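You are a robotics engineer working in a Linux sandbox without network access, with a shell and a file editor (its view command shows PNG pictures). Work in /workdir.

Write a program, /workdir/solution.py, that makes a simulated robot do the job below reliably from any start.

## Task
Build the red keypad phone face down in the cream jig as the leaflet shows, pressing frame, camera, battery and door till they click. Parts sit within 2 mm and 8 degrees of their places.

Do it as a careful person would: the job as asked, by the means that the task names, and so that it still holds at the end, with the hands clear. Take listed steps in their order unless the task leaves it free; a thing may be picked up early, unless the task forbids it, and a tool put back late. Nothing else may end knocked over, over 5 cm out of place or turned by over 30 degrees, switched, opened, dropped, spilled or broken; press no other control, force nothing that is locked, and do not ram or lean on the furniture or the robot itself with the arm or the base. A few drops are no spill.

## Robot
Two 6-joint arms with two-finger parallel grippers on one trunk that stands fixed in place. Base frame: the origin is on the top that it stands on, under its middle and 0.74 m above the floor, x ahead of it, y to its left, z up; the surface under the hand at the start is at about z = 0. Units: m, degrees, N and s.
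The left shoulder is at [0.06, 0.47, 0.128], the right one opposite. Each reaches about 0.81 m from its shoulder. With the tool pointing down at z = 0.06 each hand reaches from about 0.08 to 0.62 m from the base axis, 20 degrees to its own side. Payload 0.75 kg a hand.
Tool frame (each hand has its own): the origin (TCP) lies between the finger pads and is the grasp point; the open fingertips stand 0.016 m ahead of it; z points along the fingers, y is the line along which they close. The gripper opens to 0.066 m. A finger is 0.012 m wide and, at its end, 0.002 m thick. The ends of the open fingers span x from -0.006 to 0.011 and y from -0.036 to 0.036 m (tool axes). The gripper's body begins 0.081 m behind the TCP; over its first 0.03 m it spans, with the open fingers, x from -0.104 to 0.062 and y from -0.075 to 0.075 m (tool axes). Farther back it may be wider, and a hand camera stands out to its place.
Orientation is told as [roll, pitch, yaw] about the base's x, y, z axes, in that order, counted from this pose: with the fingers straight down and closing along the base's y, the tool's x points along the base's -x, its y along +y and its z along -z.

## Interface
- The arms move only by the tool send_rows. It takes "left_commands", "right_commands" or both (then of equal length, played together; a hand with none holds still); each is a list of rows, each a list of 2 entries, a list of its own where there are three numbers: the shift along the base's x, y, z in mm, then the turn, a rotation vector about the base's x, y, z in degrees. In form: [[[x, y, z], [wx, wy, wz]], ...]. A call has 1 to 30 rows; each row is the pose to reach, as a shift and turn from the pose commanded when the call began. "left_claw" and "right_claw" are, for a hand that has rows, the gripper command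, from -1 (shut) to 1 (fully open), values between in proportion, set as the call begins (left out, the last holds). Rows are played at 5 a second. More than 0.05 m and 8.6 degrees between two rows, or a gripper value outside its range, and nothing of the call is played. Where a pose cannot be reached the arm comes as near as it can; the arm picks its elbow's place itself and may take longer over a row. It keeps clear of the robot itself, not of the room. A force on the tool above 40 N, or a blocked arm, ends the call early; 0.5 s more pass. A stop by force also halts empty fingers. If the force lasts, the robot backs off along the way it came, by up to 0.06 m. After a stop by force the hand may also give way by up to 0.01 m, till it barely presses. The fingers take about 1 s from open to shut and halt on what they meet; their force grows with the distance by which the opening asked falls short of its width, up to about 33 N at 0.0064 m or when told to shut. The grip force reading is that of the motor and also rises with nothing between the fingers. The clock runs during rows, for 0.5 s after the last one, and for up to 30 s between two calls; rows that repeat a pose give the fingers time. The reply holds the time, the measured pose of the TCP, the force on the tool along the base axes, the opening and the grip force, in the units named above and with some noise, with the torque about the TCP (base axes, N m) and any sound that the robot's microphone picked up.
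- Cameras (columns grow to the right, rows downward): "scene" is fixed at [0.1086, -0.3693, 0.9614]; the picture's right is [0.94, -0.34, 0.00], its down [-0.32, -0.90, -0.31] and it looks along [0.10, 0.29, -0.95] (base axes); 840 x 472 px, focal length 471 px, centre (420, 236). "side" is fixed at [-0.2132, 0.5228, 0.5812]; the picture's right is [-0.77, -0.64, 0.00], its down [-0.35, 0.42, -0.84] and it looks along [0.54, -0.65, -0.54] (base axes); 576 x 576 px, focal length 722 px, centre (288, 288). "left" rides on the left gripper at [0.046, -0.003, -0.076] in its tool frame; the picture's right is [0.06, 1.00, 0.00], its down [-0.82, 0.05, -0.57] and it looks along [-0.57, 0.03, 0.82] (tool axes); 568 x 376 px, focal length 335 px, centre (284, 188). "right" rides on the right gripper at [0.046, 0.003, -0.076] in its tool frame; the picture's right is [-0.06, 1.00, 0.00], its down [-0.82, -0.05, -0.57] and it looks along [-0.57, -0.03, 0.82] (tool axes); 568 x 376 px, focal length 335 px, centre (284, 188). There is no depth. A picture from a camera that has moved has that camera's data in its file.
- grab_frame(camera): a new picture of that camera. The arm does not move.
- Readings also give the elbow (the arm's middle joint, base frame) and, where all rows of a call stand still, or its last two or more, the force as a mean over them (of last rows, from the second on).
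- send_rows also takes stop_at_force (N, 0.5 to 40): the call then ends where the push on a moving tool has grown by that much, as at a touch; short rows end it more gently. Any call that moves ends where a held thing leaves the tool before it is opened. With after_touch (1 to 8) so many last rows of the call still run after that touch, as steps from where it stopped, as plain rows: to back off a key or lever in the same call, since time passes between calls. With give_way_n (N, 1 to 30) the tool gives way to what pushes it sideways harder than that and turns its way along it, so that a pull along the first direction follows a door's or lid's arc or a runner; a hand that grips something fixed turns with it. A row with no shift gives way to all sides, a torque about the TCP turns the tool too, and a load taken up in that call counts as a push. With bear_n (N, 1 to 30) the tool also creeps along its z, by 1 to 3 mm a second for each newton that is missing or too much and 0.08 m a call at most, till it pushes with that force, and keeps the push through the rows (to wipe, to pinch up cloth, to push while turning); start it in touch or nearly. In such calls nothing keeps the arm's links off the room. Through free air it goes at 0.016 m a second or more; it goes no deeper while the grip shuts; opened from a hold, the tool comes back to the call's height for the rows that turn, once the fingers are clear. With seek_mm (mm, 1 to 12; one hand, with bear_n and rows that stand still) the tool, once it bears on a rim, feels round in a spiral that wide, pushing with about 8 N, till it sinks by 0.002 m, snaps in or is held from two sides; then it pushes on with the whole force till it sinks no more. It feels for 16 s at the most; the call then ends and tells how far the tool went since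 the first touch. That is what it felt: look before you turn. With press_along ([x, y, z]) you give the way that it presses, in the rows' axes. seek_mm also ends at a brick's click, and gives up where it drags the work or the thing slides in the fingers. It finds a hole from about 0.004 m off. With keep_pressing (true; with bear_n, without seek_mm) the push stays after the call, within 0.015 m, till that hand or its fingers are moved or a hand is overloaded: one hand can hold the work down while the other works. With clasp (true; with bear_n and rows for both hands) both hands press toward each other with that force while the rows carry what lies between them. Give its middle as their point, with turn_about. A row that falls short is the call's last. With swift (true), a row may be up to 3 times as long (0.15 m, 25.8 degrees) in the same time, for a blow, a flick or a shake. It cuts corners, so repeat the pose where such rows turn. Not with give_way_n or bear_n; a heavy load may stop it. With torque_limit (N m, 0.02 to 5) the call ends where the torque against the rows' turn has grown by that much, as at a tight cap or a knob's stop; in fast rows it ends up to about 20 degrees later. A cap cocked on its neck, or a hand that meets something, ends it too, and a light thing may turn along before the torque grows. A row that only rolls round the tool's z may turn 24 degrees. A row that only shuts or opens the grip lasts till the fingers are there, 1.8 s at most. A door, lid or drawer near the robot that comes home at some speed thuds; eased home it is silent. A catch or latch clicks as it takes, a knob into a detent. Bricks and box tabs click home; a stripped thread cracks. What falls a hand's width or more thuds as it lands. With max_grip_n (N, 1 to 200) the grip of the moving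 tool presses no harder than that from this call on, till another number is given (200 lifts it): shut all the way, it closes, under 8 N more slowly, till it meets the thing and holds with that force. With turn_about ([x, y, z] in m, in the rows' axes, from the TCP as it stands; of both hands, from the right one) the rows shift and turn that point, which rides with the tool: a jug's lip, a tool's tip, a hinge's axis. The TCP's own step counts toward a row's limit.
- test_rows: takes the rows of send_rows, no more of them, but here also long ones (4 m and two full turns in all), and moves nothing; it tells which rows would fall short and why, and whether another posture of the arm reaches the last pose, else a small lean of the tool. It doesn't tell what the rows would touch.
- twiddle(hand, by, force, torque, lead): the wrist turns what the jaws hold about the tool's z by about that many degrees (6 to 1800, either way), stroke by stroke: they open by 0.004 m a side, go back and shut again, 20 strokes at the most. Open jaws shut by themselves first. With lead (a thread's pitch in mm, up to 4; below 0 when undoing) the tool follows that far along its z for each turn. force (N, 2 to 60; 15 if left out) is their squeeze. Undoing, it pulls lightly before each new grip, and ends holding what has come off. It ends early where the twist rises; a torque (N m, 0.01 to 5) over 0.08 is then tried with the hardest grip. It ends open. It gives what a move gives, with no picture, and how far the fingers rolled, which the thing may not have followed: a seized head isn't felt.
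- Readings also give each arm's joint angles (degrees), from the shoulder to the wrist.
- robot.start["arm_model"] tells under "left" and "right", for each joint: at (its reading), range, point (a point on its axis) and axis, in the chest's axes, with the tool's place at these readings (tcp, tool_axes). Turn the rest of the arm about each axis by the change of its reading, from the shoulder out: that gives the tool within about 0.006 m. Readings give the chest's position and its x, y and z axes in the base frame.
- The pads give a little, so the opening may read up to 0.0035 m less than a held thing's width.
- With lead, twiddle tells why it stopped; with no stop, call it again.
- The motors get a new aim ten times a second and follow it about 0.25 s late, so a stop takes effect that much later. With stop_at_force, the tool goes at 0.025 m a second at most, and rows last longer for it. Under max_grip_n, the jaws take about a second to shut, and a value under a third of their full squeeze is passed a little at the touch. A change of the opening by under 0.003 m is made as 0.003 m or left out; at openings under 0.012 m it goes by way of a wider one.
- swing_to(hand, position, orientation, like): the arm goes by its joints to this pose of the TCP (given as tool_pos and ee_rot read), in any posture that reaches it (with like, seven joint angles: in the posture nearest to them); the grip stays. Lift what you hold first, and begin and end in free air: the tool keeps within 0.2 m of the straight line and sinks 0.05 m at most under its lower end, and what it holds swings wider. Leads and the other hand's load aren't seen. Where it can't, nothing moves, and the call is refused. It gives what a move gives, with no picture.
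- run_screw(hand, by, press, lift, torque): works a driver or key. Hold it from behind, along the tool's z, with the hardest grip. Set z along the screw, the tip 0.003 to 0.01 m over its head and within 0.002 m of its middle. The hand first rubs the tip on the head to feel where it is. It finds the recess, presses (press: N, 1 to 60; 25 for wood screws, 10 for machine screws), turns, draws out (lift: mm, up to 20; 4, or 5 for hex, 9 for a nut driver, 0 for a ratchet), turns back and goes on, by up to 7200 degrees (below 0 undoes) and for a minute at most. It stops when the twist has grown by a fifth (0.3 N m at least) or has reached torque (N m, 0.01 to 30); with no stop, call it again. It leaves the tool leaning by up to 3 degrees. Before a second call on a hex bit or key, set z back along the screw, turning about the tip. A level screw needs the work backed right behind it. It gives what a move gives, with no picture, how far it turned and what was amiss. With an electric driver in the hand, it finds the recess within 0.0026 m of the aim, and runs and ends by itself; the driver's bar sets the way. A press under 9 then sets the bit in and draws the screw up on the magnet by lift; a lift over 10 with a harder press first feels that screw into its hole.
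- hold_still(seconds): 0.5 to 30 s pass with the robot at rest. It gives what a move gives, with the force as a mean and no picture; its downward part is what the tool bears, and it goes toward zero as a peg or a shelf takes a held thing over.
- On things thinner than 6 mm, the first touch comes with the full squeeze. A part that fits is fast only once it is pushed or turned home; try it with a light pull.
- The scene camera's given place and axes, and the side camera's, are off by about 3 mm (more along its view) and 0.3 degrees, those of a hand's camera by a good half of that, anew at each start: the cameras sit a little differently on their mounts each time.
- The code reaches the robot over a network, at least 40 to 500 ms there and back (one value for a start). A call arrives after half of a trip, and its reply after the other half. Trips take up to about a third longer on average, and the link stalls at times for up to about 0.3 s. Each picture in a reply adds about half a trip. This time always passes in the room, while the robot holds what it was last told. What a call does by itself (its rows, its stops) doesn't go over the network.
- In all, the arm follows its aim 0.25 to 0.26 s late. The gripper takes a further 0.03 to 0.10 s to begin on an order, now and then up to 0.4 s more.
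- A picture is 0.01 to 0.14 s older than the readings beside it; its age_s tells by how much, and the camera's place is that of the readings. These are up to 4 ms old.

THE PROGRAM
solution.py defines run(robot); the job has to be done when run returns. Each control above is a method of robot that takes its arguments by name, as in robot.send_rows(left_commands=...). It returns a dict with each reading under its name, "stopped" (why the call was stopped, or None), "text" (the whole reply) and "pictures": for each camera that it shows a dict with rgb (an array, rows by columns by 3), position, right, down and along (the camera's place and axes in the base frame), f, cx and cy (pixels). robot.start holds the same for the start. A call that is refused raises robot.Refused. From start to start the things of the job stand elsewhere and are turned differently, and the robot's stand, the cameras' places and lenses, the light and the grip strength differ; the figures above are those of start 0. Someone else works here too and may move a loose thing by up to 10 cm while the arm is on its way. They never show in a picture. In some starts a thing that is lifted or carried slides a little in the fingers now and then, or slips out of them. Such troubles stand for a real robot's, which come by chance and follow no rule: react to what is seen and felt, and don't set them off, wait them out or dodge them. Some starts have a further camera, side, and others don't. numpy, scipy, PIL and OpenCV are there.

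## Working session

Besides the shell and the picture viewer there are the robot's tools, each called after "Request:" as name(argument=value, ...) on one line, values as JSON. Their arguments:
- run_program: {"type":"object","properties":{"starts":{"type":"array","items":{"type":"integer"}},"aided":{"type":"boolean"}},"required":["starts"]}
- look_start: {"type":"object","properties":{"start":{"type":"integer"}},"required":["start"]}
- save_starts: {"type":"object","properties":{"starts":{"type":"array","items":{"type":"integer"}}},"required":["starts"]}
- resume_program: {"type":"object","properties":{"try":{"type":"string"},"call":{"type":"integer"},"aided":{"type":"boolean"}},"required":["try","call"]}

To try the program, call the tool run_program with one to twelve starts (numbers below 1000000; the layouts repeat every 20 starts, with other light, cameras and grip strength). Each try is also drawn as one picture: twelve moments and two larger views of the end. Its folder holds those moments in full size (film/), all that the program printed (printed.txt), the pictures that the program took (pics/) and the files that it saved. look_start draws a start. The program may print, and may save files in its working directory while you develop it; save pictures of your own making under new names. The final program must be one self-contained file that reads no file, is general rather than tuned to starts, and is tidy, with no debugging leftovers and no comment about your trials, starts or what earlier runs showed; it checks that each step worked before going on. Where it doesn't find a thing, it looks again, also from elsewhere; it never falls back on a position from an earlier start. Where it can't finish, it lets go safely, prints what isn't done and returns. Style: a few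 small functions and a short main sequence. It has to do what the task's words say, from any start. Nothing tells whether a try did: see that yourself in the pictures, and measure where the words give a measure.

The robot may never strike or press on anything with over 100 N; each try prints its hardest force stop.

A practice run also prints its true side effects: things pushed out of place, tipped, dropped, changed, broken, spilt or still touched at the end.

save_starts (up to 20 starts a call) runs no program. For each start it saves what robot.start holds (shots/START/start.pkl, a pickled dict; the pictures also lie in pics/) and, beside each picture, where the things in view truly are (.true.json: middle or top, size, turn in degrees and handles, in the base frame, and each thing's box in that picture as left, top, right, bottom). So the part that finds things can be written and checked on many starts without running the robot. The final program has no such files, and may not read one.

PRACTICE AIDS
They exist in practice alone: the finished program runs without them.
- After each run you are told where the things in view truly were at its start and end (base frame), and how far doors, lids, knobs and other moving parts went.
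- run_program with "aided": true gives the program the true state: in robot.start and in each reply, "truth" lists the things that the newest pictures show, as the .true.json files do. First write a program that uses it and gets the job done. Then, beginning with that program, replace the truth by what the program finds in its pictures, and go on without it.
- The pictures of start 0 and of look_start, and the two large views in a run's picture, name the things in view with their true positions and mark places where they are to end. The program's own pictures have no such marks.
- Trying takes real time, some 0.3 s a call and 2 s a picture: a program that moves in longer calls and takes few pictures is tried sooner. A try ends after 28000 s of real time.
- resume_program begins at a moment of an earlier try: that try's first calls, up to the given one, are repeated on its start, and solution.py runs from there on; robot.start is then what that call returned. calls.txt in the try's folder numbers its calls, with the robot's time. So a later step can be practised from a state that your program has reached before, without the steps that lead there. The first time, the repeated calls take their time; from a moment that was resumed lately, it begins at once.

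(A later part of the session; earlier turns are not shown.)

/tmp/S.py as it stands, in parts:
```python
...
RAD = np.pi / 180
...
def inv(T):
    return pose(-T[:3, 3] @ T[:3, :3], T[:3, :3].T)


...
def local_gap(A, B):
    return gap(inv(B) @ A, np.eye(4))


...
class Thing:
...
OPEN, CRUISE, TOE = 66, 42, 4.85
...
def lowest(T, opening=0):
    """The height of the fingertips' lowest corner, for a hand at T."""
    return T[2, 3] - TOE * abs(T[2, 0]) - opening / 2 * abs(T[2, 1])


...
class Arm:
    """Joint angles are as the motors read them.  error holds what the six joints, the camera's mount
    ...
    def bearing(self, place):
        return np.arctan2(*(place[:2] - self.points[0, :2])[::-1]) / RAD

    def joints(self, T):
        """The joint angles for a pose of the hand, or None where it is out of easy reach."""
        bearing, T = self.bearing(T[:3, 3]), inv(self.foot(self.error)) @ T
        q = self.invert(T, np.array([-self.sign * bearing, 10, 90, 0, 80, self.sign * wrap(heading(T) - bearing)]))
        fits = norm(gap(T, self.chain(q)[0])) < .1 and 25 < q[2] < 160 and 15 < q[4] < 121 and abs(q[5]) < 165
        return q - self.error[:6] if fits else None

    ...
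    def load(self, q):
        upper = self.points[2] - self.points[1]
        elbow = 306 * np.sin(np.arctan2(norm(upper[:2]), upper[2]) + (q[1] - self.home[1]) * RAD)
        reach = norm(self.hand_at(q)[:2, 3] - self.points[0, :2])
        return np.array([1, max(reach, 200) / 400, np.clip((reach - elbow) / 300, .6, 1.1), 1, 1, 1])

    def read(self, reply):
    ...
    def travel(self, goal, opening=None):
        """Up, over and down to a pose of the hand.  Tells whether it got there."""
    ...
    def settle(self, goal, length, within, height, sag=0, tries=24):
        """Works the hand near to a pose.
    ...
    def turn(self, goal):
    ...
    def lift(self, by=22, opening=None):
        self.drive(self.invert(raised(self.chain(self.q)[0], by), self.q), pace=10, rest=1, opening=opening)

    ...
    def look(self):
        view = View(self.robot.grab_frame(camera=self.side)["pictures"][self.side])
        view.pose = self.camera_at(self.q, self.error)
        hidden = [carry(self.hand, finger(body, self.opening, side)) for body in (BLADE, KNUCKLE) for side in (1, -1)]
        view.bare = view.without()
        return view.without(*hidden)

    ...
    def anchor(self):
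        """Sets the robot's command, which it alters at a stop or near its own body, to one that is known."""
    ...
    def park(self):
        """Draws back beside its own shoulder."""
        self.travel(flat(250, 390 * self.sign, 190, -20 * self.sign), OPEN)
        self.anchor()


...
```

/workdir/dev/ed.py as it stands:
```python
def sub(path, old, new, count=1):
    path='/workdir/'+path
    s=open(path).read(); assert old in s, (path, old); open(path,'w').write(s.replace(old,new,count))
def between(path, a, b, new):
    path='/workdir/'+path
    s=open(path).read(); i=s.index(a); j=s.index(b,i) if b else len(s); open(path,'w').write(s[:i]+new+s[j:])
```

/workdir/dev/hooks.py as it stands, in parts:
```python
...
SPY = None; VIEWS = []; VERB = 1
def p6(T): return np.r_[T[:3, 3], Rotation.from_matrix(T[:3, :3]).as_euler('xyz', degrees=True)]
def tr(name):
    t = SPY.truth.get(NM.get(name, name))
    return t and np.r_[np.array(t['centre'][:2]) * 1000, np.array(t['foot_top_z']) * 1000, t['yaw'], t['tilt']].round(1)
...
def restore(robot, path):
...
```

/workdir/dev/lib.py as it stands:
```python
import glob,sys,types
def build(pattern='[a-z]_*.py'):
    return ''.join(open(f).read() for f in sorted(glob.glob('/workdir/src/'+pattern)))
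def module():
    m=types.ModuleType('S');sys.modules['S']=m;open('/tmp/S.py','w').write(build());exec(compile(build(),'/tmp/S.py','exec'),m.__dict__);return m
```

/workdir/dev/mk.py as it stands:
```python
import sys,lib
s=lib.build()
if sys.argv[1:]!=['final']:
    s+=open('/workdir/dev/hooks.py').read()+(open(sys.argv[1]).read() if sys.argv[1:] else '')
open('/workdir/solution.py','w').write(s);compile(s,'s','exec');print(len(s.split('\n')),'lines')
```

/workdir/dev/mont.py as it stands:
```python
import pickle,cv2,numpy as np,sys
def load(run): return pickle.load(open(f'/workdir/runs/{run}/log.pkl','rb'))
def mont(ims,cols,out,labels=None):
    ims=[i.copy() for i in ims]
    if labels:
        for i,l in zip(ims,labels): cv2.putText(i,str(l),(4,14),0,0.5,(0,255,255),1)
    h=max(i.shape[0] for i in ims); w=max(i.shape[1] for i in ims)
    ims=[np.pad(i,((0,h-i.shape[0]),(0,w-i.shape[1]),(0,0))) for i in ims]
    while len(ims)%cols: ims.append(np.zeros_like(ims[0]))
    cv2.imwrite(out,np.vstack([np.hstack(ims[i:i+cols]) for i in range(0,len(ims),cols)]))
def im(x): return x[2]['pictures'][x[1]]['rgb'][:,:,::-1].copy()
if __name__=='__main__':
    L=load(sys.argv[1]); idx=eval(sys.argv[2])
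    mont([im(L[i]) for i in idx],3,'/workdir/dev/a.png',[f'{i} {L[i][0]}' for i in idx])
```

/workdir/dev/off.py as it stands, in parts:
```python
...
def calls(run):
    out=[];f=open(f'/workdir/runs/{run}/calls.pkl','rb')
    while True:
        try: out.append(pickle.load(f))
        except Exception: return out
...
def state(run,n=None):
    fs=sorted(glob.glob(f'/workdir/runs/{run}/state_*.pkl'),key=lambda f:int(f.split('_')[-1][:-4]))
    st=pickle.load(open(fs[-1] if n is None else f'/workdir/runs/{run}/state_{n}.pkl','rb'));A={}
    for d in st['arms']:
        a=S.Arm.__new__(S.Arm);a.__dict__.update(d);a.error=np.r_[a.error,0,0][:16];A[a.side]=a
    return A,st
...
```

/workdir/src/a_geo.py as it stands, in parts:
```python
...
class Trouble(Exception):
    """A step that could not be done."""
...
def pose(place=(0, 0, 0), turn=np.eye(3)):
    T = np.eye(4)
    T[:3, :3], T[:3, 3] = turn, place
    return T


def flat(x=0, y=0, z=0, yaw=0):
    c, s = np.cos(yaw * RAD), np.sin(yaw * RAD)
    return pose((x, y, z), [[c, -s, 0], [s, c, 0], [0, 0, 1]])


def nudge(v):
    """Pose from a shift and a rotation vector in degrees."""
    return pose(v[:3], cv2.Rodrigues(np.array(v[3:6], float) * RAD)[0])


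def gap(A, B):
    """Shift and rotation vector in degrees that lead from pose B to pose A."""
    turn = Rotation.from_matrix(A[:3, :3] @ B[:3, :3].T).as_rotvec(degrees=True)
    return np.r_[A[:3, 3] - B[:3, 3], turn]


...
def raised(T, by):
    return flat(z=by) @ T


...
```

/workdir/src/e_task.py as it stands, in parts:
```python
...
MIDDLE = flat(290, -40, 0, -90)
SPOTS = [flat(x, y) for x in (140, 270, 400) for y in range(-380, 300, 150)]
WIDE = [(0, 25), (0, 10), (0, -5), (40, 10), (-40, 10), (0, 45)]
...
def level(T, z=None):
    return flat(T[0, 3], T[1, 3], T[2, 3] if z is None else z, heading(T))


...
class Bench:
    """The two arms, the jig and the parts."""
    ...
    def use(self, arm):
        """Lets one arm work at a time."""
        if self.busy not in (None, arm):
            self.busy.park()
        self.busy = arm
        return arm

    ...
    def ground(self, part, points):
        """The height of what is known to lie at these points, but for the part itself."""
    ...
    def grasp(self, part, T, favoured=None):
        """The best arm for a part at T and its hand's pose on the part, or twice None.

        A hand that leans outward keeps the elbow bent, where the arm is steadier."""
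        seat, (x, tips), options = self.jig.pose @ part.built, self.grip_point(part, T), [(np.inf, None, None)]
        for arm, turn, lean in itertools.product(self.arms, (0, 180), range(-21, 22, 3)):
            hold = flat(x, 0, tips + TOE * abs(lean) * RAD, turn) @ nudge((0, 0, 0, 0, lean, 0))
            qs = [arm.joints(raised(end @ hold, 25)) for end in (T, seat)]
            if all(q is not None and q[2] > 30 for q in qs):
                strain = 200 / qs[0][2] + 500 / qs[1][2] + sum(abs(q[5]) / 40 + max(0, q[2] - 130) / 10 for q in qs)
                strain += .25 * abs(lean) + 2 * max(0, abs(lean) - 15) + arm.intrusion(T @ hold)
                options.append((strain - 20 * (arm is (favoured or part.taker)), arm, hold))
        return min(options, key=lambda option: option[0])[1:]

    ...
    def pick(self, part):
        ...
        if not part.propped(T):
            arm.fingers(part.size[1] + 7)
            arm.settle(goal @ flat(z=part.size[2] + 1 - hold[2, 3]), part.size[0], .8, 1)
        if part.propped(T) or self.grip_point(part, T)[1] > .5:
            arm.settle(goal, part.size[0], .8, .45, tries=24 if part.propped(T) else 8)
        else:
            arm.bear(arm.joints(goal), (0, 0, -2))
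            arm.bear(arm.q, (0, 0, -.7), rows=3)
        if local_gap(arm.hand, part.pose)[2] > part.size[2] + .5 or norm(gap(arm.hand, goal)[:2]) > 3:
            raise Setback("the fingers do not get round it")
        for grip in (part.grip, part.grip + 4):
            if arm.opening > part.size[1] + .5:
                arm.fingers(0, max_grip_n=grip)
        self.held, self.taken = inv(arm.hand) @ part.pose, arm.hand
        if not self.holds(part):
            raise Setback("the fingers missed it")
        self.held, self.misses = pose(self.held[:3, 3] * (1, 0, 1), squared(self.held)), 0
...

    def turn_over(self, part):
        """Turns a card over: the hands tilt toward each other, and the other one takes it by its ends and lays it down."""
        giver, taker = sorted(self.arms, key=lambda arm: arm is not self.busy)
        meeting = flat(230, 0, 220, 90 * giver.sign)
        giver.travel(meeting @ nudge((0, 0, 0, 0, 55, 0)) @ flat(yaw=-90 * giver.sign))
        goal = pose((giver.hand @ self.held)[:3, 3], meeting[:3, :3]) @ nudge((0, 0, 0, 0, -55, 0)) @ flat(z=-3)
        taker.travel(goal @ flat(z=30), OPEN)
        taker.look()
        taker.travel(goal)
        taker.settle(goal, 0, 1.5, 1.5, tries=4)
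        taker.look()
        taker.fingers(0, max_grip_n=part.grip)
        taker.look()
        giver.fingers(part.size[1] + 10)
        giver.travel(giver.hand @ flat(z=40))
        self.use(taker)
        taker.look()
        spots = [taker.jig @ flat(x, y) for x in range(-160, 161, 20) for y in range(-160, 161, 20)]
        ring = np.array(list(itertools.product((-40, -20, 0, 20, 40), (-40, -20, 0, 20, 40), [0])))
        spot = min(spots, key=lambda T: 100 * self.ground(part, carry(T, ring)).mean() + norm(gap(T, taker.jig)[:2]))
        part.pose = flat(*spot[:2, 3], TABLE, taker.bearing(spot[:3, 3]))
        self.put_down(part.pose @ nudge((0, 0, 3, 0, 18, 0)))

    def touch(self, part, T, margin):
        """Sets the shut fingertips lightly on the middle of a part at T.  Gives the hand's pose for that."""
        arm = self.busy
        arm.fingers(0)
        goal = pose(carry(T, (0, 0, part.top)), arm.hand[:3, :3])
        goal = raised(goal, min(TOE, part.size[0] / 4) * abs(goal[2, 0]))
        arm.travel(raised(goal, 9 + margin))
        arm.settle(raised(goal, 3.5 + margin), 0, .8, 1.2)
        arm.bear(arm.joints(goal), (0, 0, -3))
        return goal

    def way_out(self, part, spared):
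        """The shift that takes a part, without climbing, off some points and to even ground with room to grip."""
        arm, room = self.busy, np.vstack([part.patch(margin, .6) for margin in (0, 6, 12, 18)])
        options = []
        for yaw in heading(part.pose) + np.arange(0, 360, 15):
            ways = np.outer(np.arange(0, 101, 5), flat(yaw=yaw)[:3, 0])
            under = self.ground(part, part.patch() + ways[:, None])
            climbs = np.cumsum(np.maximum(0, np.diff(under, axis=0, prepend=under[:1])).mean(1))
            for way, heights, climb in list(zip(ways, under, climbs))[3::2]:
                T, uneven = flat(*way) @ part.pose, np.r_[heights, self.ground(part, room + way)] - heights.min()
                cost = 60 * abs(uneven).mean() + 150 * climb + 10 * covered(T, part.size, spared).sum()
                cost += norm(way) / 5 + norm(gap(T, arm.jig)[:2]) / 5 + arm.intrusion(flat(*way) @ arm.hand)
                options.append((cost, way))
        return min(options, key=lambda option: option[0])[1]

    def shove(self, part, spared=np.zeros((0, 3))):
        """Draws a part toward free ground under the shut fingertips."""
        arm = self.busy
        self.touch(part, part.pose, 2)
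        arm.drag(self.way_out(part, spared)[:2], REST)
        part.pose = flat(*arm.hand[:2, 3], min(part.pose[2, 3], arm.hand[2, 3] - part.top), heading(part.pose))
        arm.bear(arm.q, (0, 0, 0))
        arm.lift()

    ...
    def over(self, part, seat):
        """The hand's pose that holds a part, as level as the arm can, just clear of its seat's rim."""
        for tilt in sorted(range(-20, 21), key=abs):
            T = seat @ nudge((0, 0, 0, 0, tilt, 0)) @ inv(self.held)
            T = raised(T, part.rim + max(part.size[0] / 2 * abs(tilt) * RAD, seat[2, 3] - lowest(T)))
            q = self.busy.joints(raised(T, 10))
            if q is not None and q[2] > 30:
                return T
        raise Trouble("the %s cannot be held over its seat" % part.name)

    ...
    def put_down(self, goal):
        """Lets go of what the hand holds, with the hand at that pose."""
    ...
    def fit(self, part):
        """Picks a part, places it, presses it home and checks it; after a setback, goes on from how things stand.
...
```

```bash
cd /workdir/dev; python - <<'E'
from off import *
C=calls('053_start45')
for i,(n,kw,r) in enumerate(C[:32]):
    if r: print(595+i,n,{k:v for k,v in kw.items() if 'comm' not in k},r.get('left_gripper_width'),r.get('right_gripper_width'),r.get('left_grasp_force'),r.get('right_grasp_force'),r.get('stopped'),r.get('t'))
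ims=[]
for i,(n,kw,r) in enumerate(C[17:26]):
    if n=='grab_frame':
        for k,p in r['pictures'].items():
            a=np.asarray(p['rgb'])[:,:,::-1]
            ims.append(cv2.resize(a,(752,423)) if k=='scene' else cv2.resize(a,(752,498))[:423+75][75:])
cv2.imwrite('/tmp/m.png',np.vstack([np.hstack(ims[:2]),np.hstack(ims[2:4])]))
E
```

```text
595 start {} 0.066 0.0258 0.0 0.1 None 912.0
596 send_rows {} 0.066 0.0258 0.1 0.0 None 913.5
597 swing_to {'hand': 'right', 'position': [0.3030213504381456, -0.1445574508336695, 0.09118875482179938], 'like': [54.2, 11.3, 0.0, 102.2, -2.1, 62.1, -24.2], 'orientation': [-3.587942249231653, -3.186035186368954, 79.30672833994464]} 0.066 0.0258 0.0 0.1 None 914.3
598 send_rows {'right_claw': 1.0} 0.066 0.0656 0.0 0.0 None 917.5
599 grab_frame {'camera': 'right'} None None None None None None
600 send_rows {'right_claw': -0.06060606060606055} 0.066 0.032 0.0 0.1 None 923.9
601 swing_to {'hand': 'right', 'position': [0.26128946237821754, -0.1737914722818834, 0.06305436014279711], 'like': [57.1, 7.1, 0.0, 116.2, -2.6, 54.2, -61.7], 'orientation': [-4.408526086593761, -0.003824053818451767, 120.34548487926445]} 0.066 0.032 0.1 0.2 None 924.7
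602 grab_frame {'camera': 'right'} None None None None None None
603 grab_frame {'camera': 'right'} None None None None None None
604 send_rows {'right_claw': -0.33333333333333337} 0.066 0.0218 0.1 0.0 None 928.8
605 send_rows {} 0.066 0.0218 0.0 0.0 None 931.6
606 send_rows {} 0.066 0.0218 0.1 0.0 None 933.0
607 send_rows {} 0.066 0.0218 0.2 0.0 None 934.7
608 send_rows {} 0.066 0.0218 0.0 0.0 None 935.9
609 send_rows {'max_grip_n': 5, 'right_claw': -1.0} 0.066 0.0146 0.1 4.6 None 937.3
610 send_rows {} 0.066 0.0146 0.1 5.3 None 938.8
611 send_rows {} 0.066 0.0146 0.1 5.2 None 943.6
612 send_rows {'left_claw': 1.0} 0.066 0.0146 0.1 4.7 None 947.6
613 grab_frame {'camera': 'left'} None None None None None None
614 grab_frame {'camera': 'scene'} None None None None None None
615 send_rows {} 0.066 0.0146 0.0 4.9 None 948.8
616 send_rows {} 0.066 0.0146 0.1 4.7 None 950.5
617 send_rows {} 0.066 0.0146 0.1 4.7 None 951.9
618 grab_frame {'camera': 'left'} None None None None None None
619 grab_frame {'camera': 'scene'} None None None None None None
620 send_rows {'max_grip_n': 5, 'left_claw': -1.0} 0.0245 0.0 6.6 13.8 stopped in row 1 (right hand): the held thing left the tool; the commanded pose is now the measured one 956.9
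621 send_rows {} 0.0245 0.0 6.5 14.1 None 957.8
623 send_rows {} 0.0218 0.0 7.6 13.7 stopped in row 9 (left hand): the held thing left the tool; the commanded pose is now the measured one 960.2
624 send_rows {'right_claw': -0.36363636363636365} 0.0214 0.0204 6.9 0.1 None 961.9
625 send_rows {} 0.0214 0.0204 6.7 0.0 None 963.4
626 swing_to {'hand': 'right', 'position': [0.2230814125459434, 0.025853234611763986, 0.19400845893507765], 'like': [63.8, 13.9, 0.0, 89.5, 24.7, 50.4, 8.1], 'orientation': [30.285413573411223, -21.865025646370093, 39.85958247094493]} 0.0211 0.0204 6.4 0.2 None 964.2
```

View /tmp/m.png

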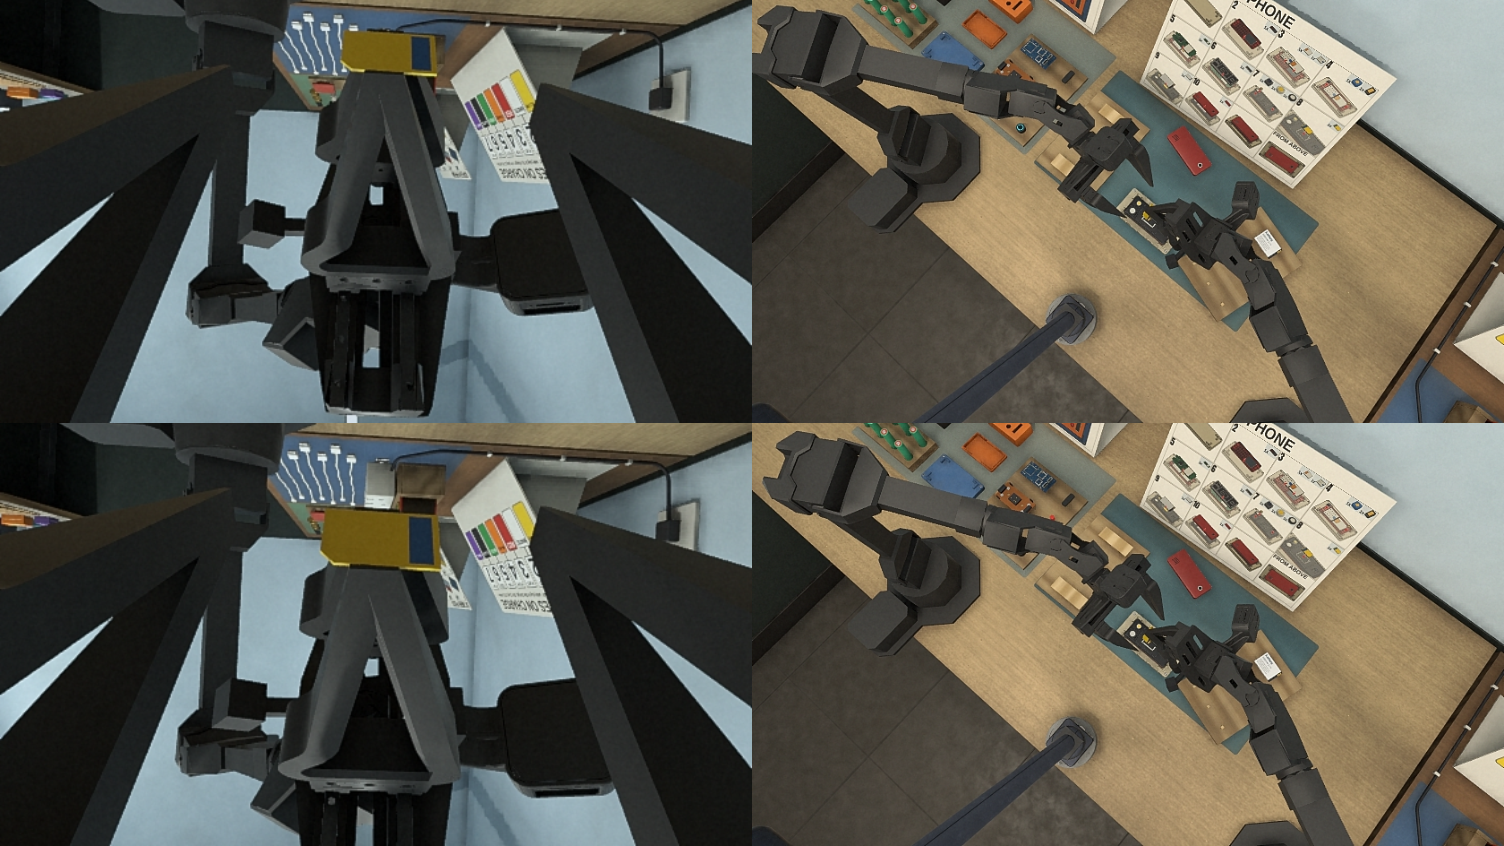

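```bash
cd /workdir/dev; cat > /tmp/e.py <<'E'
import sys; sys.path.insert(0,'/workdir/dev')
from ed import *
between('src/e_task.py','    def turn_over(self, part):','    def touch(self','''    def turn_over(self, part):
        """Turns a card over: the hands tilt toward each other, and the other takes it by its ends and lays it down."""
        giver, taker = sorted(self.arms, key=lambda arm: arm is not self.busy)
        meeting = flat(230, 0, 200, 90 * giver.sign)
        giver.travel(meeting @ leaning(55) @ flat(yaw=-90 * giver.sign))
        goal = pose((giver.hand @ self.held)[:3, 3], meeting[:3, :3]) @ leaning(-55) @ flat(z=-3)
        with contextlib.suppress(Setback):    # the card may leave the giver as the taker grips
            taker.travel(goal @ flat(z=30), OPEN)
            taker.travel(goal)
            taker.settle(goal, 0, 1.5, 1.5, tries=4)
            taker.fingers(0, max_grip_n=part.grip)
        free, holder = (giver, taker) if abs(taker.opening - part.size[0]) < 3 else (taker, giver)
        self.busy = holder
        free.fingers(part.size[0] + 4)
        free.travel(free.hand @ flat(z=40))
        free.park()
        part.pose = holder.jig
        place = holder.jig[:3, 3] + self.way_out(part)
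        part.pose = flat(*place[:2], self.ground(part, place), holder.bearing(place))
        self.put_down(raised(part.pose, 2.5) @ leaning(18 * (holder is taker)))

''')
sub('src/e_task.py','def way_out(self, part, spared):','def way_out(self, part, spared=NOWHERE):')
sub('src/e_task.py','def shove(self, part, spared=np.zeros((0, 3))):','def shove(self, part, spared=NOWHERE):')
sub('src/e_task.py','SPOTS = [','NOWHERE = np.zeros((0, 3))\nSPOTS = [')
sub('src/a_geo.py','def gap(A, B):','''def leaning(angle):
    return nudge((0, 0, 0, 0, angle, 0))


def gap(A, B):''')
sub('src/e_task.py','nudge((0, 0, 0, 0, lean, 0))','leaning(lean)',5)
sub('src/e_task.py','seat @ nudge((0, 0, 0, 0, tilt, 0))','seat @ leaning(tilt)')
E
python /tmp/e.py; cat > x13.py <<'E'
BASE = 595; RUN, ST, END = '049_start45', 577, 630
def main(robot):
    b = restore(robot, '/workdir/runs/%s/state_%d.pkl' % (RUN, ST)); arm = b.busy = b.arms[1]; arm.read(robot.start)
    arm.command = arm.q.copy(); arm.lift(5); arm.anchor()
    p = b.parts[10]; p.first = pickle.load(open('/workdir/runs/%s/state_%d.pkl' % (RUN, END), 'rb'))['firsts'][10]; p.taker = arm; p.pose = level(arm.hand, 8)
    Thing.overturned = lambda s, v, T: NT < 4 and s.stripe is not None or _ov(s, v, T)
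    b.fit(p); b.use(None)
_to = Bench.turn_over; _ov = Thing.overturned
def turn_over(s, p):
    global NT
    NT += 1
    if NT > 5: raise Trouble('enough')
    old = Arm.fingers
    def fingers(a, *x, **k):
        try: old(a, *x, **k)
        finally:
            a.look(); print('     step', SPY.n, a.side, [(p6(x.hand).round(1), round(x.opening, 1)) for x in s.arms], 'card', tr(p.name))
    Arm.fingers = fingers
    try: return _to(s, p)
    finally:
        Arm.fingers = old
        if NT == 2: p.taker = s.arms[0]
NT = 0; Bench.turn_over = turn_over
E
python mk.py x13.py
```

```text
1394 lines
```

Request:
resume_program(try="049_start45", call=595, aided=true)

```text
start 45: the program ran to its end; ended at 1620 s after 431 calls; force stops 0; side effects: none; picture: runs/054_start45/film.png
truly, at the start (base frame, m): front housing middle [0.232, 0.215, 0.02], turned -89.0 degrees; rubber keymat middle [0.31, 0.253, 0.018], turned -89.0 degrees; display module middle [0.311, 0.177, 0.018], turned -89.0 degrees; earpiece middle [0.25, -0.12, 0.018], turned -107.0 degrees; microphone middle [0.236, -0.168, 0.018], turned -107.0 degrees; keypad circuit board middle [0.39, 0.217, 0.017], turned -89.0 degrees; loudspeaker middle [0.321, -0.142, 0.018], turned -107.0 degrees; vibration motor middle [0.305, -0.195, 0.018], turned -107.0 degrees; sim card middle [0.29, -0.243, 0.016], turned -107.0 degrees; middle frame middle [0.353, 0.044, 0.005], turned -89.0 degrees; camera module middle [0.221, -0.216, 0.019], turned -107.0 degrees; keypad battery middle [0.381, -0.213, 0.019], turned -107.0 degrees; battery door middle [0.441, 0.045, 0.004], turned -107.0 degrees; small parts rest middle [0.314, -0.192, 0.008], turned -107.0 degrees; housing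 parts rest middle [0.312, 0.216, 0.008], turned -89.0 degrees; button cap middle [0.34, 0.365, 0.015], turned -90.0 degrees
truly, at the end (base frame, m): front housing middle [0.26, 0.01, 0.016], turned -90.0 degrees; loudspeaker middle [0.25, 0.05, 0.024], turned -91.0 degrees; sim card middle [0.26, 0.01, 0.022], turned -90.0 degrees; middle frame middle [0.26, 0.01, 0.02], turned -90.0 degrees; camera module middle [0.26, -0.032, 0.024], turned -90.0 degrees; keypad battery middle [0.381, -0.213, 0.019], turned -107.0 degrees; battery door middle [0.441, 0.045, 0.004], turned -107.0 degrees; charge indicator middle [0.235, 0.365, 0.014], turned -90.0 degrees; torch module middle [0.29, 0.365, 0.014], turned -90.0 degrees; spring plate middle [0.24, 0.46, 0.018], turned -90.0 degrees; copper contact plate middle [0.318, 0.46, 0.021], turned -90.0 degrees; button cap middle [0.34, 0.365, 0.015], turned -90.0 degrees; circuit parts rest middle [0.318, 0.425, 0.008], turned -90.0 degrees; port cover middle [0.395, 0.365, 0.02], turned -90.0 degrees; charging board middle [0.396, 0.46, 0.021], turned -90.0 degrees; housing parts rest middle [0.312, 0.217, 0.008], turned -90.0 degrees
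```

```bash
cd /workdir; cut -c1-230 runs/054_start45/printed.txt | grep -v "^   settle\|^   rec\|^   tri" | sed 's/array//g' | head -70
```

```text
 located #602 SIM card right [ 257.73 -187.75    8.45  -61.55] true [ 261. -186.    8.    9.  -61.  180.]
     step 617 left [(([230.9,  -0.8, 208.1,   0.5, -54.9, -90.4]), 24.5), (([229.7,   0.3, 208.7,  55.7,  -0.7,   0.3]), 14.6)] card [231.   2. 205. 218. 180. 124.]
     step 619 right [(([230.9,  -0.8, 208.1,   0.5, -54.9, -90.4]), 24.5), (([228.8,   0.6, 211.7,  56. ,  -0.7,   0.4]), 28.6)] card [ 231.    2.  205.  218. -180.  124.]
Setback with the SIM card: a place is out of the left arm's reach
 located #670 SIM card right [  16.3  -146.6     0.85  -85.19] true [  19. -149.    0.    1.  -84.    0.]
Setback with the SIM card: the fingers do not get round it
 located #685 SIM card right [  16.45 -146.47    1.02  -85.07] true [  19. -149.    0.    1.  -84.    0.]
   drag [14.94  1.29] 14 [17.27 -0.26 -0.34]
 shoved #709 SIM card [  33.75 -148.61    1.02  -85.07]
 located #714 SIM card right [  34.32 -147.6     1.1   -79.68] true [  37. -150.    0.    1.  -79.    0.]
Setback with the SIM card: the fingers do not get round it
 located #727 SIM card right [  34.19 -147.13    0.26  -79.66] true [  37. -150.    0.    1.  -79.    0.]
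   drag [13.56  6.42] 15 [15.84  4.84  0.29]
 shoved #754 SIM card [  50.36 -143.85    0.26  -79.66]
 located #759 SIM card right [  49.65 -143.13    0.12  -74.16] true [  53. -145.    0.    1.  -73.    0.]
Setback with the SIM card: the fingers do not get round it
 located #773 SIM card right [  49.78 -143.4     0.67  -74.34] true [  53. -145.    0.    1.  -73.    0.]
   drag [12.9   7.65] 14 [14.83  6.57 -0.16]
 shoved #797 SIM card [  64.91 -139.      0.67  -74.34]
 located #802 SIM card right [  64.68 -137.3     0.72  -69.34] true [  68. -139.    0.    1.  -68.    0.]
Setback with the SIM card: the fingers do not get round it
 located #816 SIM card right [  64.65 -137.52    0.85  -69.33] true [  68. -139.    0.    1.  -68.    0.]
   drag [12.19  8.75] 13 [15.18  8.21  0.1 ]
 shoved #840 SIM card [  78.89 -131.59    0.85  -69.33]
 located #845 SIM card right [  80.2  -128.75    0.73  -65.81] true [  83. -130.    0.    1.  -65.    0.]
Setback with the SIM card: the fingers do not get round it
 located #858 SIM card right [  80.17 -128.69    0.74  -65.86] true [  83. -130.    0.    1.  -65.    0.]
   drag [11.63  9.47] 14 [15.23 10.86 -0.15]
 shoved #883 SIM card [  95.87 -119.87    0.74  -65.86]
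 located #888 SIM card right [  95.46 -118.43    1.03  -62.41] true [  98. -119.    0.    1.  -62.    0.]
     step 903 left [(([228.7,  -3.9, 213.7,   1.4, -55.8, -91.3]), 28.6), (([229.7,  -1.3, 206.8,  55.6,  -0.6,   0.1]), 14.6)] card [ 232.    2.  201.  218. -165.   58.]
     step 912 right [(([248.3, 389.9, 190.8,   0.2,  -0.3, -20.1]), 65.6), (([321.5,  -9.1,   3.9,  -0. ,  -0. ,  60.5]), 22.4)] card [ 322.   -7.    0.    1. -119.    0.]
Setback with the SIM card: it lay upside down
 located #922 SIM card left [ 321.03   -9.43    0.34 -119.7 ] true [ 322.   -7.    0.    1. -119.    0.]
     step 934 right [(([228.1,   1. , 204.6, -55.3,  -0.3,  -0.2]), 14.6), (([226.4,   5.4, 204.3,  -0.8, -55.1,  91.3]), 24.5)] card [227.   4. 198. 211.   1.  55.]
     step 936 left [(([228. ,   2.3, 204.2, -55.3,  -0.3,   0. ]), 28.6), (([226.4,   5.4, 204.3,  -0.8, -55.1,  91.3]), 24.5)] card [227.   4. 198. 211.   1.  55.]
Setback with the SIM card: a place is out of the right arm's reach
   ! #940 send_rows None ['heard: thud']
 located #953 SIM card left [168.72  -3.73   0.8   -4.18] true [170.  -3.   0.   1.  -3.   0.]
     step 965 right [(([229.4,   2.4, 204.9, -55.3,  -0.6,  -0.1]), 14.6), (([229.9,   6.6, 205.9,  -0.8, -55.3,  90.8]), 24.5)] card [231.   5. 198. 211.   0.  56.]
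     step 967 left [(([229.6,   3.4, 204.7, -55.3,  -0.6,   0.1]), 28.6), (([229.9,   6.6, 205.9,  -0.8, -55.3,  90.8]), 24.5)] card [231.   5. 198. 211.   0.  55.]
Setback with the SIM card: a place is out of the right arm's reach
   ! #971 send_rows None ['heard: thud']
 located #989 SIM card left [110.71  -8.96   0.91 -92.58] true [112.  -9.   0.   1. -92.   0.]
 picked #1000 width 14.6 force 6.2 hold [-1.88  0.   -1.07  0.   -8.47  0.  ]
   aim #1002 1.00 hold [-1.4   0.05 -0.9   0.04 -8.18 -0.14] on seat [-0.92  1.77  9.32  0.13  0.37  0.41] base [ 0.3  -0.39  0.22] true [261.  11.  30.  31. -89.   0.]
   aim #1008 1.00 hold [-1.38  0.05 -0.83  0.04 -7.39 -0.11] on seat [ 0.06  0.06  2.07 -0.14  0.88  0.03] base [ 0.27 -0.4   0.23] true [260.  10.  23.  24. -90.   1.]
 inspect #1013 miss 0.18 1.00 1.00 [ 0.18  0.03 -0.34] true [260.  10.  21.  22. -90.   0.]
 press #1022 height -0.12 F 3
 inspect #1024 miss 0.09 1.00 1.00 [ 0.09 -0.03 -0.23] true [260.  10.  21.  22. -90.   0.]
FIT #1024 t1615 SIM card
calls 1026 sim 1619.5 real 899 cpu 76 fitted 1                                                                                                                                                                                        
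```

```bash
cd /workdir; cut -c1-200 runs/054_start45/printed.txt | sed -n 1,200p | grep -n "settle\|Setback\|located\|step" | head -40; cd dev; python - <<'E'
from off import *
C=calls('054_start45')
for i,(n,kw,r) in enumerate(C):
    if r and (670<595+i<680 or 845<595+i<854 or 896<595+i<904) and n!='grab_frame': print(595+i,n,{k:v for k,v in kw.items() if 'comm' not in k},r['right_tool_pos'],r['right_ee_rot'],r['right_joint angles'],r['left_tool_pos'],r.get('left_gripper_width'),r.get('right_gripper_width'),r.get('stopped'))
E
```

```text
4: located #602 SIM card right [ 257.73 -187.75    8.45  -61.55] true [ 261. -186.    8.    9.  -61.  180.]
5:   settle True 1 calls [-0.76  0.55  0.28  0.09 -0.02 -0.2 ]
6:   settle True 3 calls [ 1.13  0.75  0.93  0.11 -0.27 -0.26]
7:     step 617 left [(array([230.9,  -0.8, 208.1,   0.5, -54.9, -90.4]), 24.5), (array([229.7,   0.3, 208.7,  55.7,  -0.7,   0.3]), 14.6)] card [231.   2. 205. 218. 180. 124.]
8:     step 619 right [(array([230.9,  -0.8, 208.1,   0.5, -54.9, -90.4]), 24.5), (array([228.8,   0.6, 211.7,  56. ,  -0.7,   0.4]), 28.6)] card [ 231.    2.  205.  218. -180.  124.]
9:Setback with the SIM card: a place is out of the left arm's reach
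27: located #670 SIM card right [  16.3  -146.6     0.85  -85.19] true [  19. -149.    0.    1.  -84.    0.]
28:   settle True 4 calls [-0.28  0.33  0.72  0.21  0.38  0.21]
29:Setback with the SIM card: the fingers do not get round it
33: located #685 SIM card right [  16.45 -146.47    1.02  -85.07] true [  19. -149.    0.    1.  -84.    0.]
34:   settle True 2 calls [ 0.28 -0.06 -0.01 -0.02  0.11  0.13]
40: located #714 SIM card right [  34.32 -147.6     1.1   -79.68] true [  37. -150.    0.    1.  -79.    0.]
41:   settle True 2 calls [ 0.69  0.17 -0.32  0.01 -0.01 -0.04]
42:Setback with the SIM card: the fingers do not get round it
46: located #727 SIM card right [  34.19 -147.13    0.26  -79.66] true [  37. -150.    0.    1.  -79.    0.]
47:   settle True 4 calls [-0.14 -0.12  0.97 -0.    0.11 -0.01]
53: located #759 SIM card right [  49.65 -143.13    0.12  -74.16] true [  53. -145.    0.    1.  -73.    0.]
54:   settle True 3 calls [ 0.79  0.    0.33  0.04  0.07 -0.07]
55:Setback with the SIM card: the fingers do not get round it
59: located #773 SIM card right [  49.78 -143.4     0.67  -74.34] true [  53. -145.    0.    1.  -73.    0.]
60:   settle True 2 calls [-0.36 -0.14 -0.11 -0.01  0.11 -0.35]
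66: located #802 SIM card right [  64.68 -137.3     0.72  -69.34] true [  68. -139.    0.    1.  -68.    0.]
67:   settle True 3 calls [-0.43  0.02 -0.05  0.11  0.23  0.31]
68:Setback with the SIM card: the fingers do not get round it
72: located #816 SIM card right [  64.65 -137.52    0.85  -69.33] true [  68. -139.    0.    1.  -68.    0.]
73:   settle True 3 calls [ 0.51 -0.22  0.55 -0.19  0.1   0.33]
79: located #845 SIM card right [  80.2  -128.75    0.73  -65.81] true [  83. -130.    0.    1.  -65.    0.]
80:   settle True 2 calls [ 0.52 -0.1   0.1  -0.17  0.19  0.26]
81:Setback with the SIM card: the fingers do not get round it
85: located #858 SIM card right [  80.17 -128.69    0.74  -65.86] true [  83. -130.    0.    1.  -65.    0.]
86:   settle True 3 calls [ 0.24 -0.13  0.34  0.2   0.23  0.39]
92: located #888 SIM card right [  95.46 -118.43    1.03  -62.41] true [  98. -119.    0.    1.  -62.    0.]
93:   settle True 1 calls [-0.47  0.13  1.09  0.23  0.    0.08]
94:     step 903 left [(array([228.7,  -3.9, 213.7,   1.4, -55.8, -91.3]), 28.6), (array([229.7,  -1.3, 206.8,  55.6,  -0.6,   0.1]), 14.6)] card [ 232.    2.  201.  218. -165.   58.]
95:   settle True 3 calls [ 0.14  0.35  0.37  0.02 -0.02  0.1 ]
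96:     step 912 right [(array([248.3, 389.9, 190.8,   0.2,  -0.3, -20.1]), 65.6), (array([321.5,  -9.1,   3.9,  -0. ,  -0. ,  60.5]), 22.4)] card [ 322.   -7.    0.    1. -119.    0.]
97:Setback with the SIM card: it lay upside down
101: located #922 SIM card left [ 321.03   -9.43    0.34 -119.7 ] true [ 322.   -7.    0.    1. -119.    0.]
102:   settle True 1 calls [-0.52  0.67 -0.6  -0.09  0.09 -0.19]
103:   settle True 0 calls [ 0.98  0.57  0.45 -0.06  0.25  0.23]
672 send_rows {'right_claw': -0.33333333333333337} [0.0109, -0.1406, 0.0548] [-1.7, -17.1, 97.5] [99.8, -3.9, 0.0, 132.2, -4.1, 34.9, 5.6] [0.2438, 0.3929, 0.2049] 0.0656 0.0218 None
673 send_rows {} [0.0095, -0.1388, 0.0223] [-1.3, -17.3, 97.6] [99.8, 1.1, 0.0, 134.4, -4.2, 27.4, 5.8] [0.2437, 0.3929, 0.2049] 0.0656 0.0218 None
674 send_rows {} [0.0101, -0.1385, 0.0218] [-1.3, -17.3, 97.7] [99.7, 1.2, 0.0, 134.4, -4.0, 27.3, 5.4] [0.2437, 0.3929, 0.2049] 0.0656 0.0218 None
675 send_rows {} [0.0101, -0.1384, 0.0216] [-1.3, -17.3, 97.7] [99.7, 1.2, 0.0, 134.4, -4.0, 27.2, 5.4] [0.2437, 0.393, 0.205] 0.0656 0.0218 None
676 send_rows {} [0.0102, -0.1398, 0.0214] [-1.3, -17.0, 97.7] [99.7, 1.2, 0.0, 134.4, -4.0, 27.6, 5.3] [0.2437, 0.393, 0.205] 0.0656 0.0218 None
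677 send_rows {} [0.0107, -0.1393, 0.0209] [-1.4, -17.5, 97.3] [99.7, 1.2, 0.0, 134.7, -4.7, 26.8, 6.4] [0.2437, 0.393, 0.205] 0.0656 0.0214 None
678 send_rows {} [0.0111, -0.1391, 0.0207] [-1.3, -17.3, 97.2] [99.6, 1.3, 0.0, 134.6, -4.5, 27.0, 6.3] [0.2437, 0.393, 0.205] 0.0656 0.0214 None
679 send_rows {} [0.0106, -0.1388, 0.0727] [-1.4, -17.4, 97.5] [99.7, -6.0, 0.0, 130.4, -3.2, 38.4, 4.6] [0.2437, 0.393, 0.205] 0.0656 0.0218 None
847 send_rows {'right_claw': -0.33333333333333337} [0.0793, -0.1223, 0.0523] [-3.0, -15.5, 117.1] [83.4, 0.1, 0.0, 127.6, 9.7, 38.2, -40.3] [0.2437, 0.3931, 0.2052] 0.0656 0.0218 None
848 send_rows {} [0.0797, -0.1214, 0.0197] [-3.2, -15.5, 117.1] [83.4, 4.7, 0.0, 129.7, 11.4, 31.3, -42.3] [0.2437, 0.3931, 0.2052] 0.0656 0.0218 None
849 send_rows {} [0.0782, -0.1213, 0.0196] [-3.1, -15.5, 117.0] [83.7, 4.7, 0.0, 129.7, 11.2, 31.3, -41.9] [0.2437, 0.3931, 0.2052] 0.0656 0.0218 None
850 send_rows {} [0.0772, -0.1213, 0.0192] [-3.0, -15.7, 117.1] [83.8, 4.8, 0.0, 129.9, 11.6, 31.1, -42.2] [0.2437, 0.3931, 0.2052] 0.0656 0.0218 None
851 send_rows {} [0.0771, -0.1213, 0.0192] [-3.0, -15.6, 117.0] [83.8, 4.8, 0.0, 129.8, 11.5, 31.1, -41.9] [0.2437, 0.3931, 0.2052] 0.0656 0.0218 None
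852 send_rows {} [0.0787, -0.1209, 0.0712] [-3.4, -15.6, 116.8] [83.8, -2.1, 0.0, 125.9, 8.4, 41.6, -38.1] [0.2437, 0.3931, 0.2052] 0.0656 0.0218 None
853 swing_to {'hand': 'right', 'position': [0.07812698064790823, -0.11410080379833752, 0.08306967106067235], 'like': [83.8, -2.1, 0.0, 125.9, 8.4, 41.6, -38.1], 'orientation': [-4.319749797434069, -17.540922811824114, 117.18524631992352]} [0.0787, -0.1207, 0.0715] [-3.4, -15.6, 116.8] [83.8, -2.1, 0.0, 125.8, 8.4, 41.6, -38.1] [0.2437, 0.3931, 0.2052] 0.0656 0.0218 None
897 send_rows {'left_claw': 1.0} [0.2304, -0.0085, 0.2162] [55.4, -2.7, -0.1] [61.0, -0.6, 0.0, 109.9, 52.1, 28.3, 22.1] [0.2344, 0.0384, 0.2397] 0.0656 0.0146 None
898 send_rows {} [0.2305, -0.0084, 0.2165] [55.5, -2.8, -0.2] [61.0, -0.6, 0.0, 109.9, 52.1, 28.3, 22.1] [0.2345, 0.0145, 0.223] 0.0656 0.0146 None
899 send_rows {} [0.2306, -0.0082, 0.2172] [55.5, -2.8, -0.2] [61.0, -0.6, 0.0, 109.8, 52.1, 28.3, 22.1] [0.2347, 0.0145, 0.223] 0.0656 0.0146 None
900 send_rows {} [0.2307, -0.0081, 0.2176] [55.6, -2.8, -0.2] [61.0, -0.6, 0.0, 109.8, 52.1, 28.3, 22.1] [0.2372, 0.0169, 0.2175] 0.0656 0.0146 None
901 send_rows {} [0.2308, -0.0082, 0.2177] [55.6, -2.8, -0.2] [61.0, -0.7, 0.0, 109.8, 52.1, 28.3, 22.1] [0.232, 0.0142, 0.2318] 0.0656 0.0146 None
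902 send_rows {'left_claw': -0.12121212121212122} [0.231, -0.0083, 0.2184] [55.7, -2.9, -0.2] [61.0, -0.7, 0.0, 109.7, 52.1, 28.3, 22.1] [0.2334, 0.0145, 0.2299] 0.0286 0.0146 None
```

```bash
cd /workdir/dev; cat > /tmp/e.py <<'E'
import sys; sys.path.insert(0,'/workdir/dev')
from ed import *
between('src/e_task.py','    def turn_over(self, part):','    def touch(self','''    def turn_over(self, part):
        """Turns a card over: the hands tilt toward each other, and the other takes it by its ends and lays it down."""
        giver, taker = sorted(self.arms, key=lambda arm: arm is not self.busy)
        meeting, lean = flat(230, 0, 200, 90 * taker.sign), np.arcsin(self.held[0, 2]) / RAD
        giver.travel(meeting @ leaning(-55) @ flat(yaw=90 * giver.sign) @ leaning(-lean))
        goal = pose((giver.hand @ self.held)[:3, 3], meeting[:3, :3]) @ leaning(55) @ flat(z=-3)
        with contextlib.suppress(Setback):    # the card may leave the giver as the taker grips
            taker.travel(goal @ flat(z=30), OPEN)
            taker.travel(goal)
            taker.turn(goal)
            taker.fingers(0, max_grip_n=part.grip)
        free, self.busy = (giver, taker) if abs(taker.opening - part.size[0]) < 3 else (taker, giver)
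        free.fingers(part.size[0] + 4)
        free.travel(free.hand @ flat(z=40))
        free.park()
        part.pose = self.busy.jig
        place = part.pose[:3, 3] + self.way_out(part)
        part.pose = flat(*place[:2], self.ground(part, place), self.busy.bearing(place))
        self.put_down(raised(part.pose, 2.5) @ leaning(-18))

''')
sub('src/e_task.py','if local_gap(arm.hand, part.pose)[2] > part.size[2] + .5 or','if lowest(inv(part.pose) @ arm.hand) > part.size[2] + .5 or')
E
python /tmp/e.py; python - <<'E'
from off import *
A,st=state('049_start45',577)
for g,k in (('right','left'),('left','right')):
    G,K=A[g],A[k]
    M=S.flat(230,0,200,90*K.sign)
    for lean in (-21,0,21):
        print(g,lean,G.joints(M@S.leaning(-55)@S.flat(yaw=90*G.sign)@S.leaning(lean)))
    print(K.joints(M@S.leaning(55)),K.joints(M@S.leaning(55)@S.flat(z=37)))
E
python mk.py x13.py
```

```text
right -21 None
right 0 [ 61.08   0.3  110.07  52.32  28.31  21.82]
right 21 [52.39 10.55 98.47 60.48 56.4  11.66]
[ 57.96  -1.32 112.25  59.01  31.47 109.65] [ 55.08  -7.31 114.79  56.06  35.68 112.02]
left -21 None
left 0 [ 57.62  -0.88 111.13  58.17  32.18  20.47]
left 21 [48.91  9.45 99.59 65.99 60.27 10.5 ]
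[ 61.42  -0.13 111.17  53.13  27.61 111.03] [ 58.62  -6.12 113.78  50.3   31.73 113.29]
1393 lines
```

```bash
cd /workdir/dev; python - <<'E'
from off import *
A,st=state('049_start45',577)
for x,z,t in ((230,240,55),(290,200,55),(290,230,55),(290,200,50),(320,200,50),(320,170,48)):
  for g,k in (('right','left'),):
    G,K=A[g],A[k]
    M=S.flat(x,0,z,90*K.sign)
    r=lambda q: None if q is None else q.round(0)
    print(x,z,t,[r(G.joints(M@S.leaning(-t)@S.flat(yaw=90*G.sign)@S.leaning(lean))) for lean in (-21,-12,0,21)],r(K.joints(M@S.leaning(110-t))))
E
```

```text
230 240 55 [array([ 74.,  -6., 110., -23.,  17., 100.]), array([ 68.,  -5., 109.,  17.,  20.,  59.]), array([ 61.,  -2., 105.,  43.,  33.,  32.]), array([52.,  9., 93., 57., 60., 19.])] [ 58.  -4. 107.  50.  36. 121.]
290 200 55 [None, array([ 59.,   2., 108.,  43.,  19.,  30.]), array([ 53.,   6., 102.,  54.,  35.,  17.]), array([46., 18., 88., 59., 63., 12.])] [ 50.   5. 105.  60.  39. 105.]
290 230 55 [array([ 65.,  -1., 107.,   4.,  14.,  70.]), array([ 59.,   1., 104.,  34.,  23.,  39.]), array([53.,  5., 98., 49., 39., 24.]), array([46., 17., 84., 57., 66., 17.])] [ 50.   3. 101.  55.  42. 112.]
290 200 50 [array([ 65.,   2., 107.,  -3.,  16.,  75.]), array([ 60.,   3., 104.,  27.,  24.,  44.]), array([54.,  7., 98., 43., 38., 27.]), array([47., 19., 84., 53., 65., 19.])] [ 49.   5. 108.  73.  37.  92.]
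320 200 50 [array([ 61.,   4., 104.,   7.,  17.,  63.]), array([ 56.,   6., 100.,  31.,  26.,  38.]), array([51., 11., 94., 44., 42., 25.]), array([45., 23., 77., 52., 69., 20.])] [ 45.   8. 104.  72.  41.  92.]
320 170 48 [array([ 61.,   7., 106.,   5.,  14.,  64.]), array([ 57.,   8., 102.,  32.,  24.,  37.]), array([51., 13., 96., 44., 39., 24.]), array([45., 25., 80., 51., 67., 18.])] [ 45.  10. 108.  83.  39.  79.]
```

```bash
cd /workdir/dev; python - <<'E'
from ed import *
sub('src/e_task.py','meeting, lean = flat(230, 0, 200, 90 * taker.sign), np.arcsin(self.held[0, 2]) / RAD','meeting, lean = flat(270, 0, 230, 90 * taker.sign), np.clip(self.held[0, 2] / RAD, -13, 13)')
E
python mk.py x13.py
```

```text
1393 lines
```

Request:
resume_program(try="049_start45", call=595, aided=true)

```text
start 45: the program ran to its end; ended at 1348 s after 230 calls; force stops 0; side effects: none; picture: runs/055_start45/film.png
truly, at the start (base frame, m): front housing middle [0.232, 0.215, 0.02], turned -89.0 degrees; rubber keymat middle [0.31, 0.253, 0.018], turned -89.0 degrees; display module middle [0.311, 0.177, 0.018], turned -89.0 degrees; earpiece middle [0.25, -0.12, 0.018], turned -107.0 degrees; microphone middle [0.236, -0.168, 0.018], turned -107.0 degrees; keypad circuit board middle [0.39, 0.217, 0.017], turned -89.0 degrees; loudspeaker middle [0.321, -0.142, 0.018], turned -107.0 degrees; vibration motor middle [0.305, -0.195, 0.018], turned -107.0 degrees; sim card middle [0.29, -0.243, 0.016], turned -107.0 degrees; middle frame middle [0.353, 0.044, 0.005], turned -89.0 degrees; camera module middle [0.221, -0.216, 0.019], turned -107.0 degrees; keypad battery middle [0.381, -0.213, 0.019], turned -107.0 degrees; battery door middle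 [0.441, 0.045, 0.004], turned -107.0 degrees; small parts rest middle [0.314, -0.192, 0.008], turned -107.0 degrees; housing parts rest middle [0.312, 0.216, 0.008], turned -89.0 degrees; button cap middle [0.34, 0.365, 0.015], turned -90.0 degrees
truly, at the end (base frame, m): front housing middle [0.26, 0.01, 0.016], turned -90.0 degrees; loudspeaker middle [0.25, 0.05, 0.024], turned -91.0 degrees; sim card middle [0.26, 0.01, 0.022], turned -90.0 degrees; middle frame middle [0.26, 0.01, 0.02], turned -90.0 degrees; camera module middle [0.26, -0.032, 0.024], turned -90.0 degrees; keypad battery middle [0.381, -0.213, 0.019], turned -107.0 degrees; battery door middle [0.441, 0.045, 0.004], turned -107.0 degrees; charge indicator middle [0.235, 0.365, 0.014], turned -90.0 degrees; torch module middle [0.29, 0.365, 0.014], turned -90.0 degrees; spring plate middle [0.24, 0.46, 0.018], turned -90.0 degrees; copper contact plate middle [0.318, 0.46, 0.021], turned -90.0 degrees; button cap middle [0.34, 0.365, 0.015], turned -90.0 degrees; circuit parts rest middle [0.318, 0.425, 0.008], turned -90.0 degrees; port cover middle [0.395, 0.365, 0.02], turned -90.0 degrees; charging board middle [0.396, 0.46, 0.021], turned -90.0 degrees; housing parts rest middle [0.312, 0.217, 0.008], turned -90.0 degrees
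```

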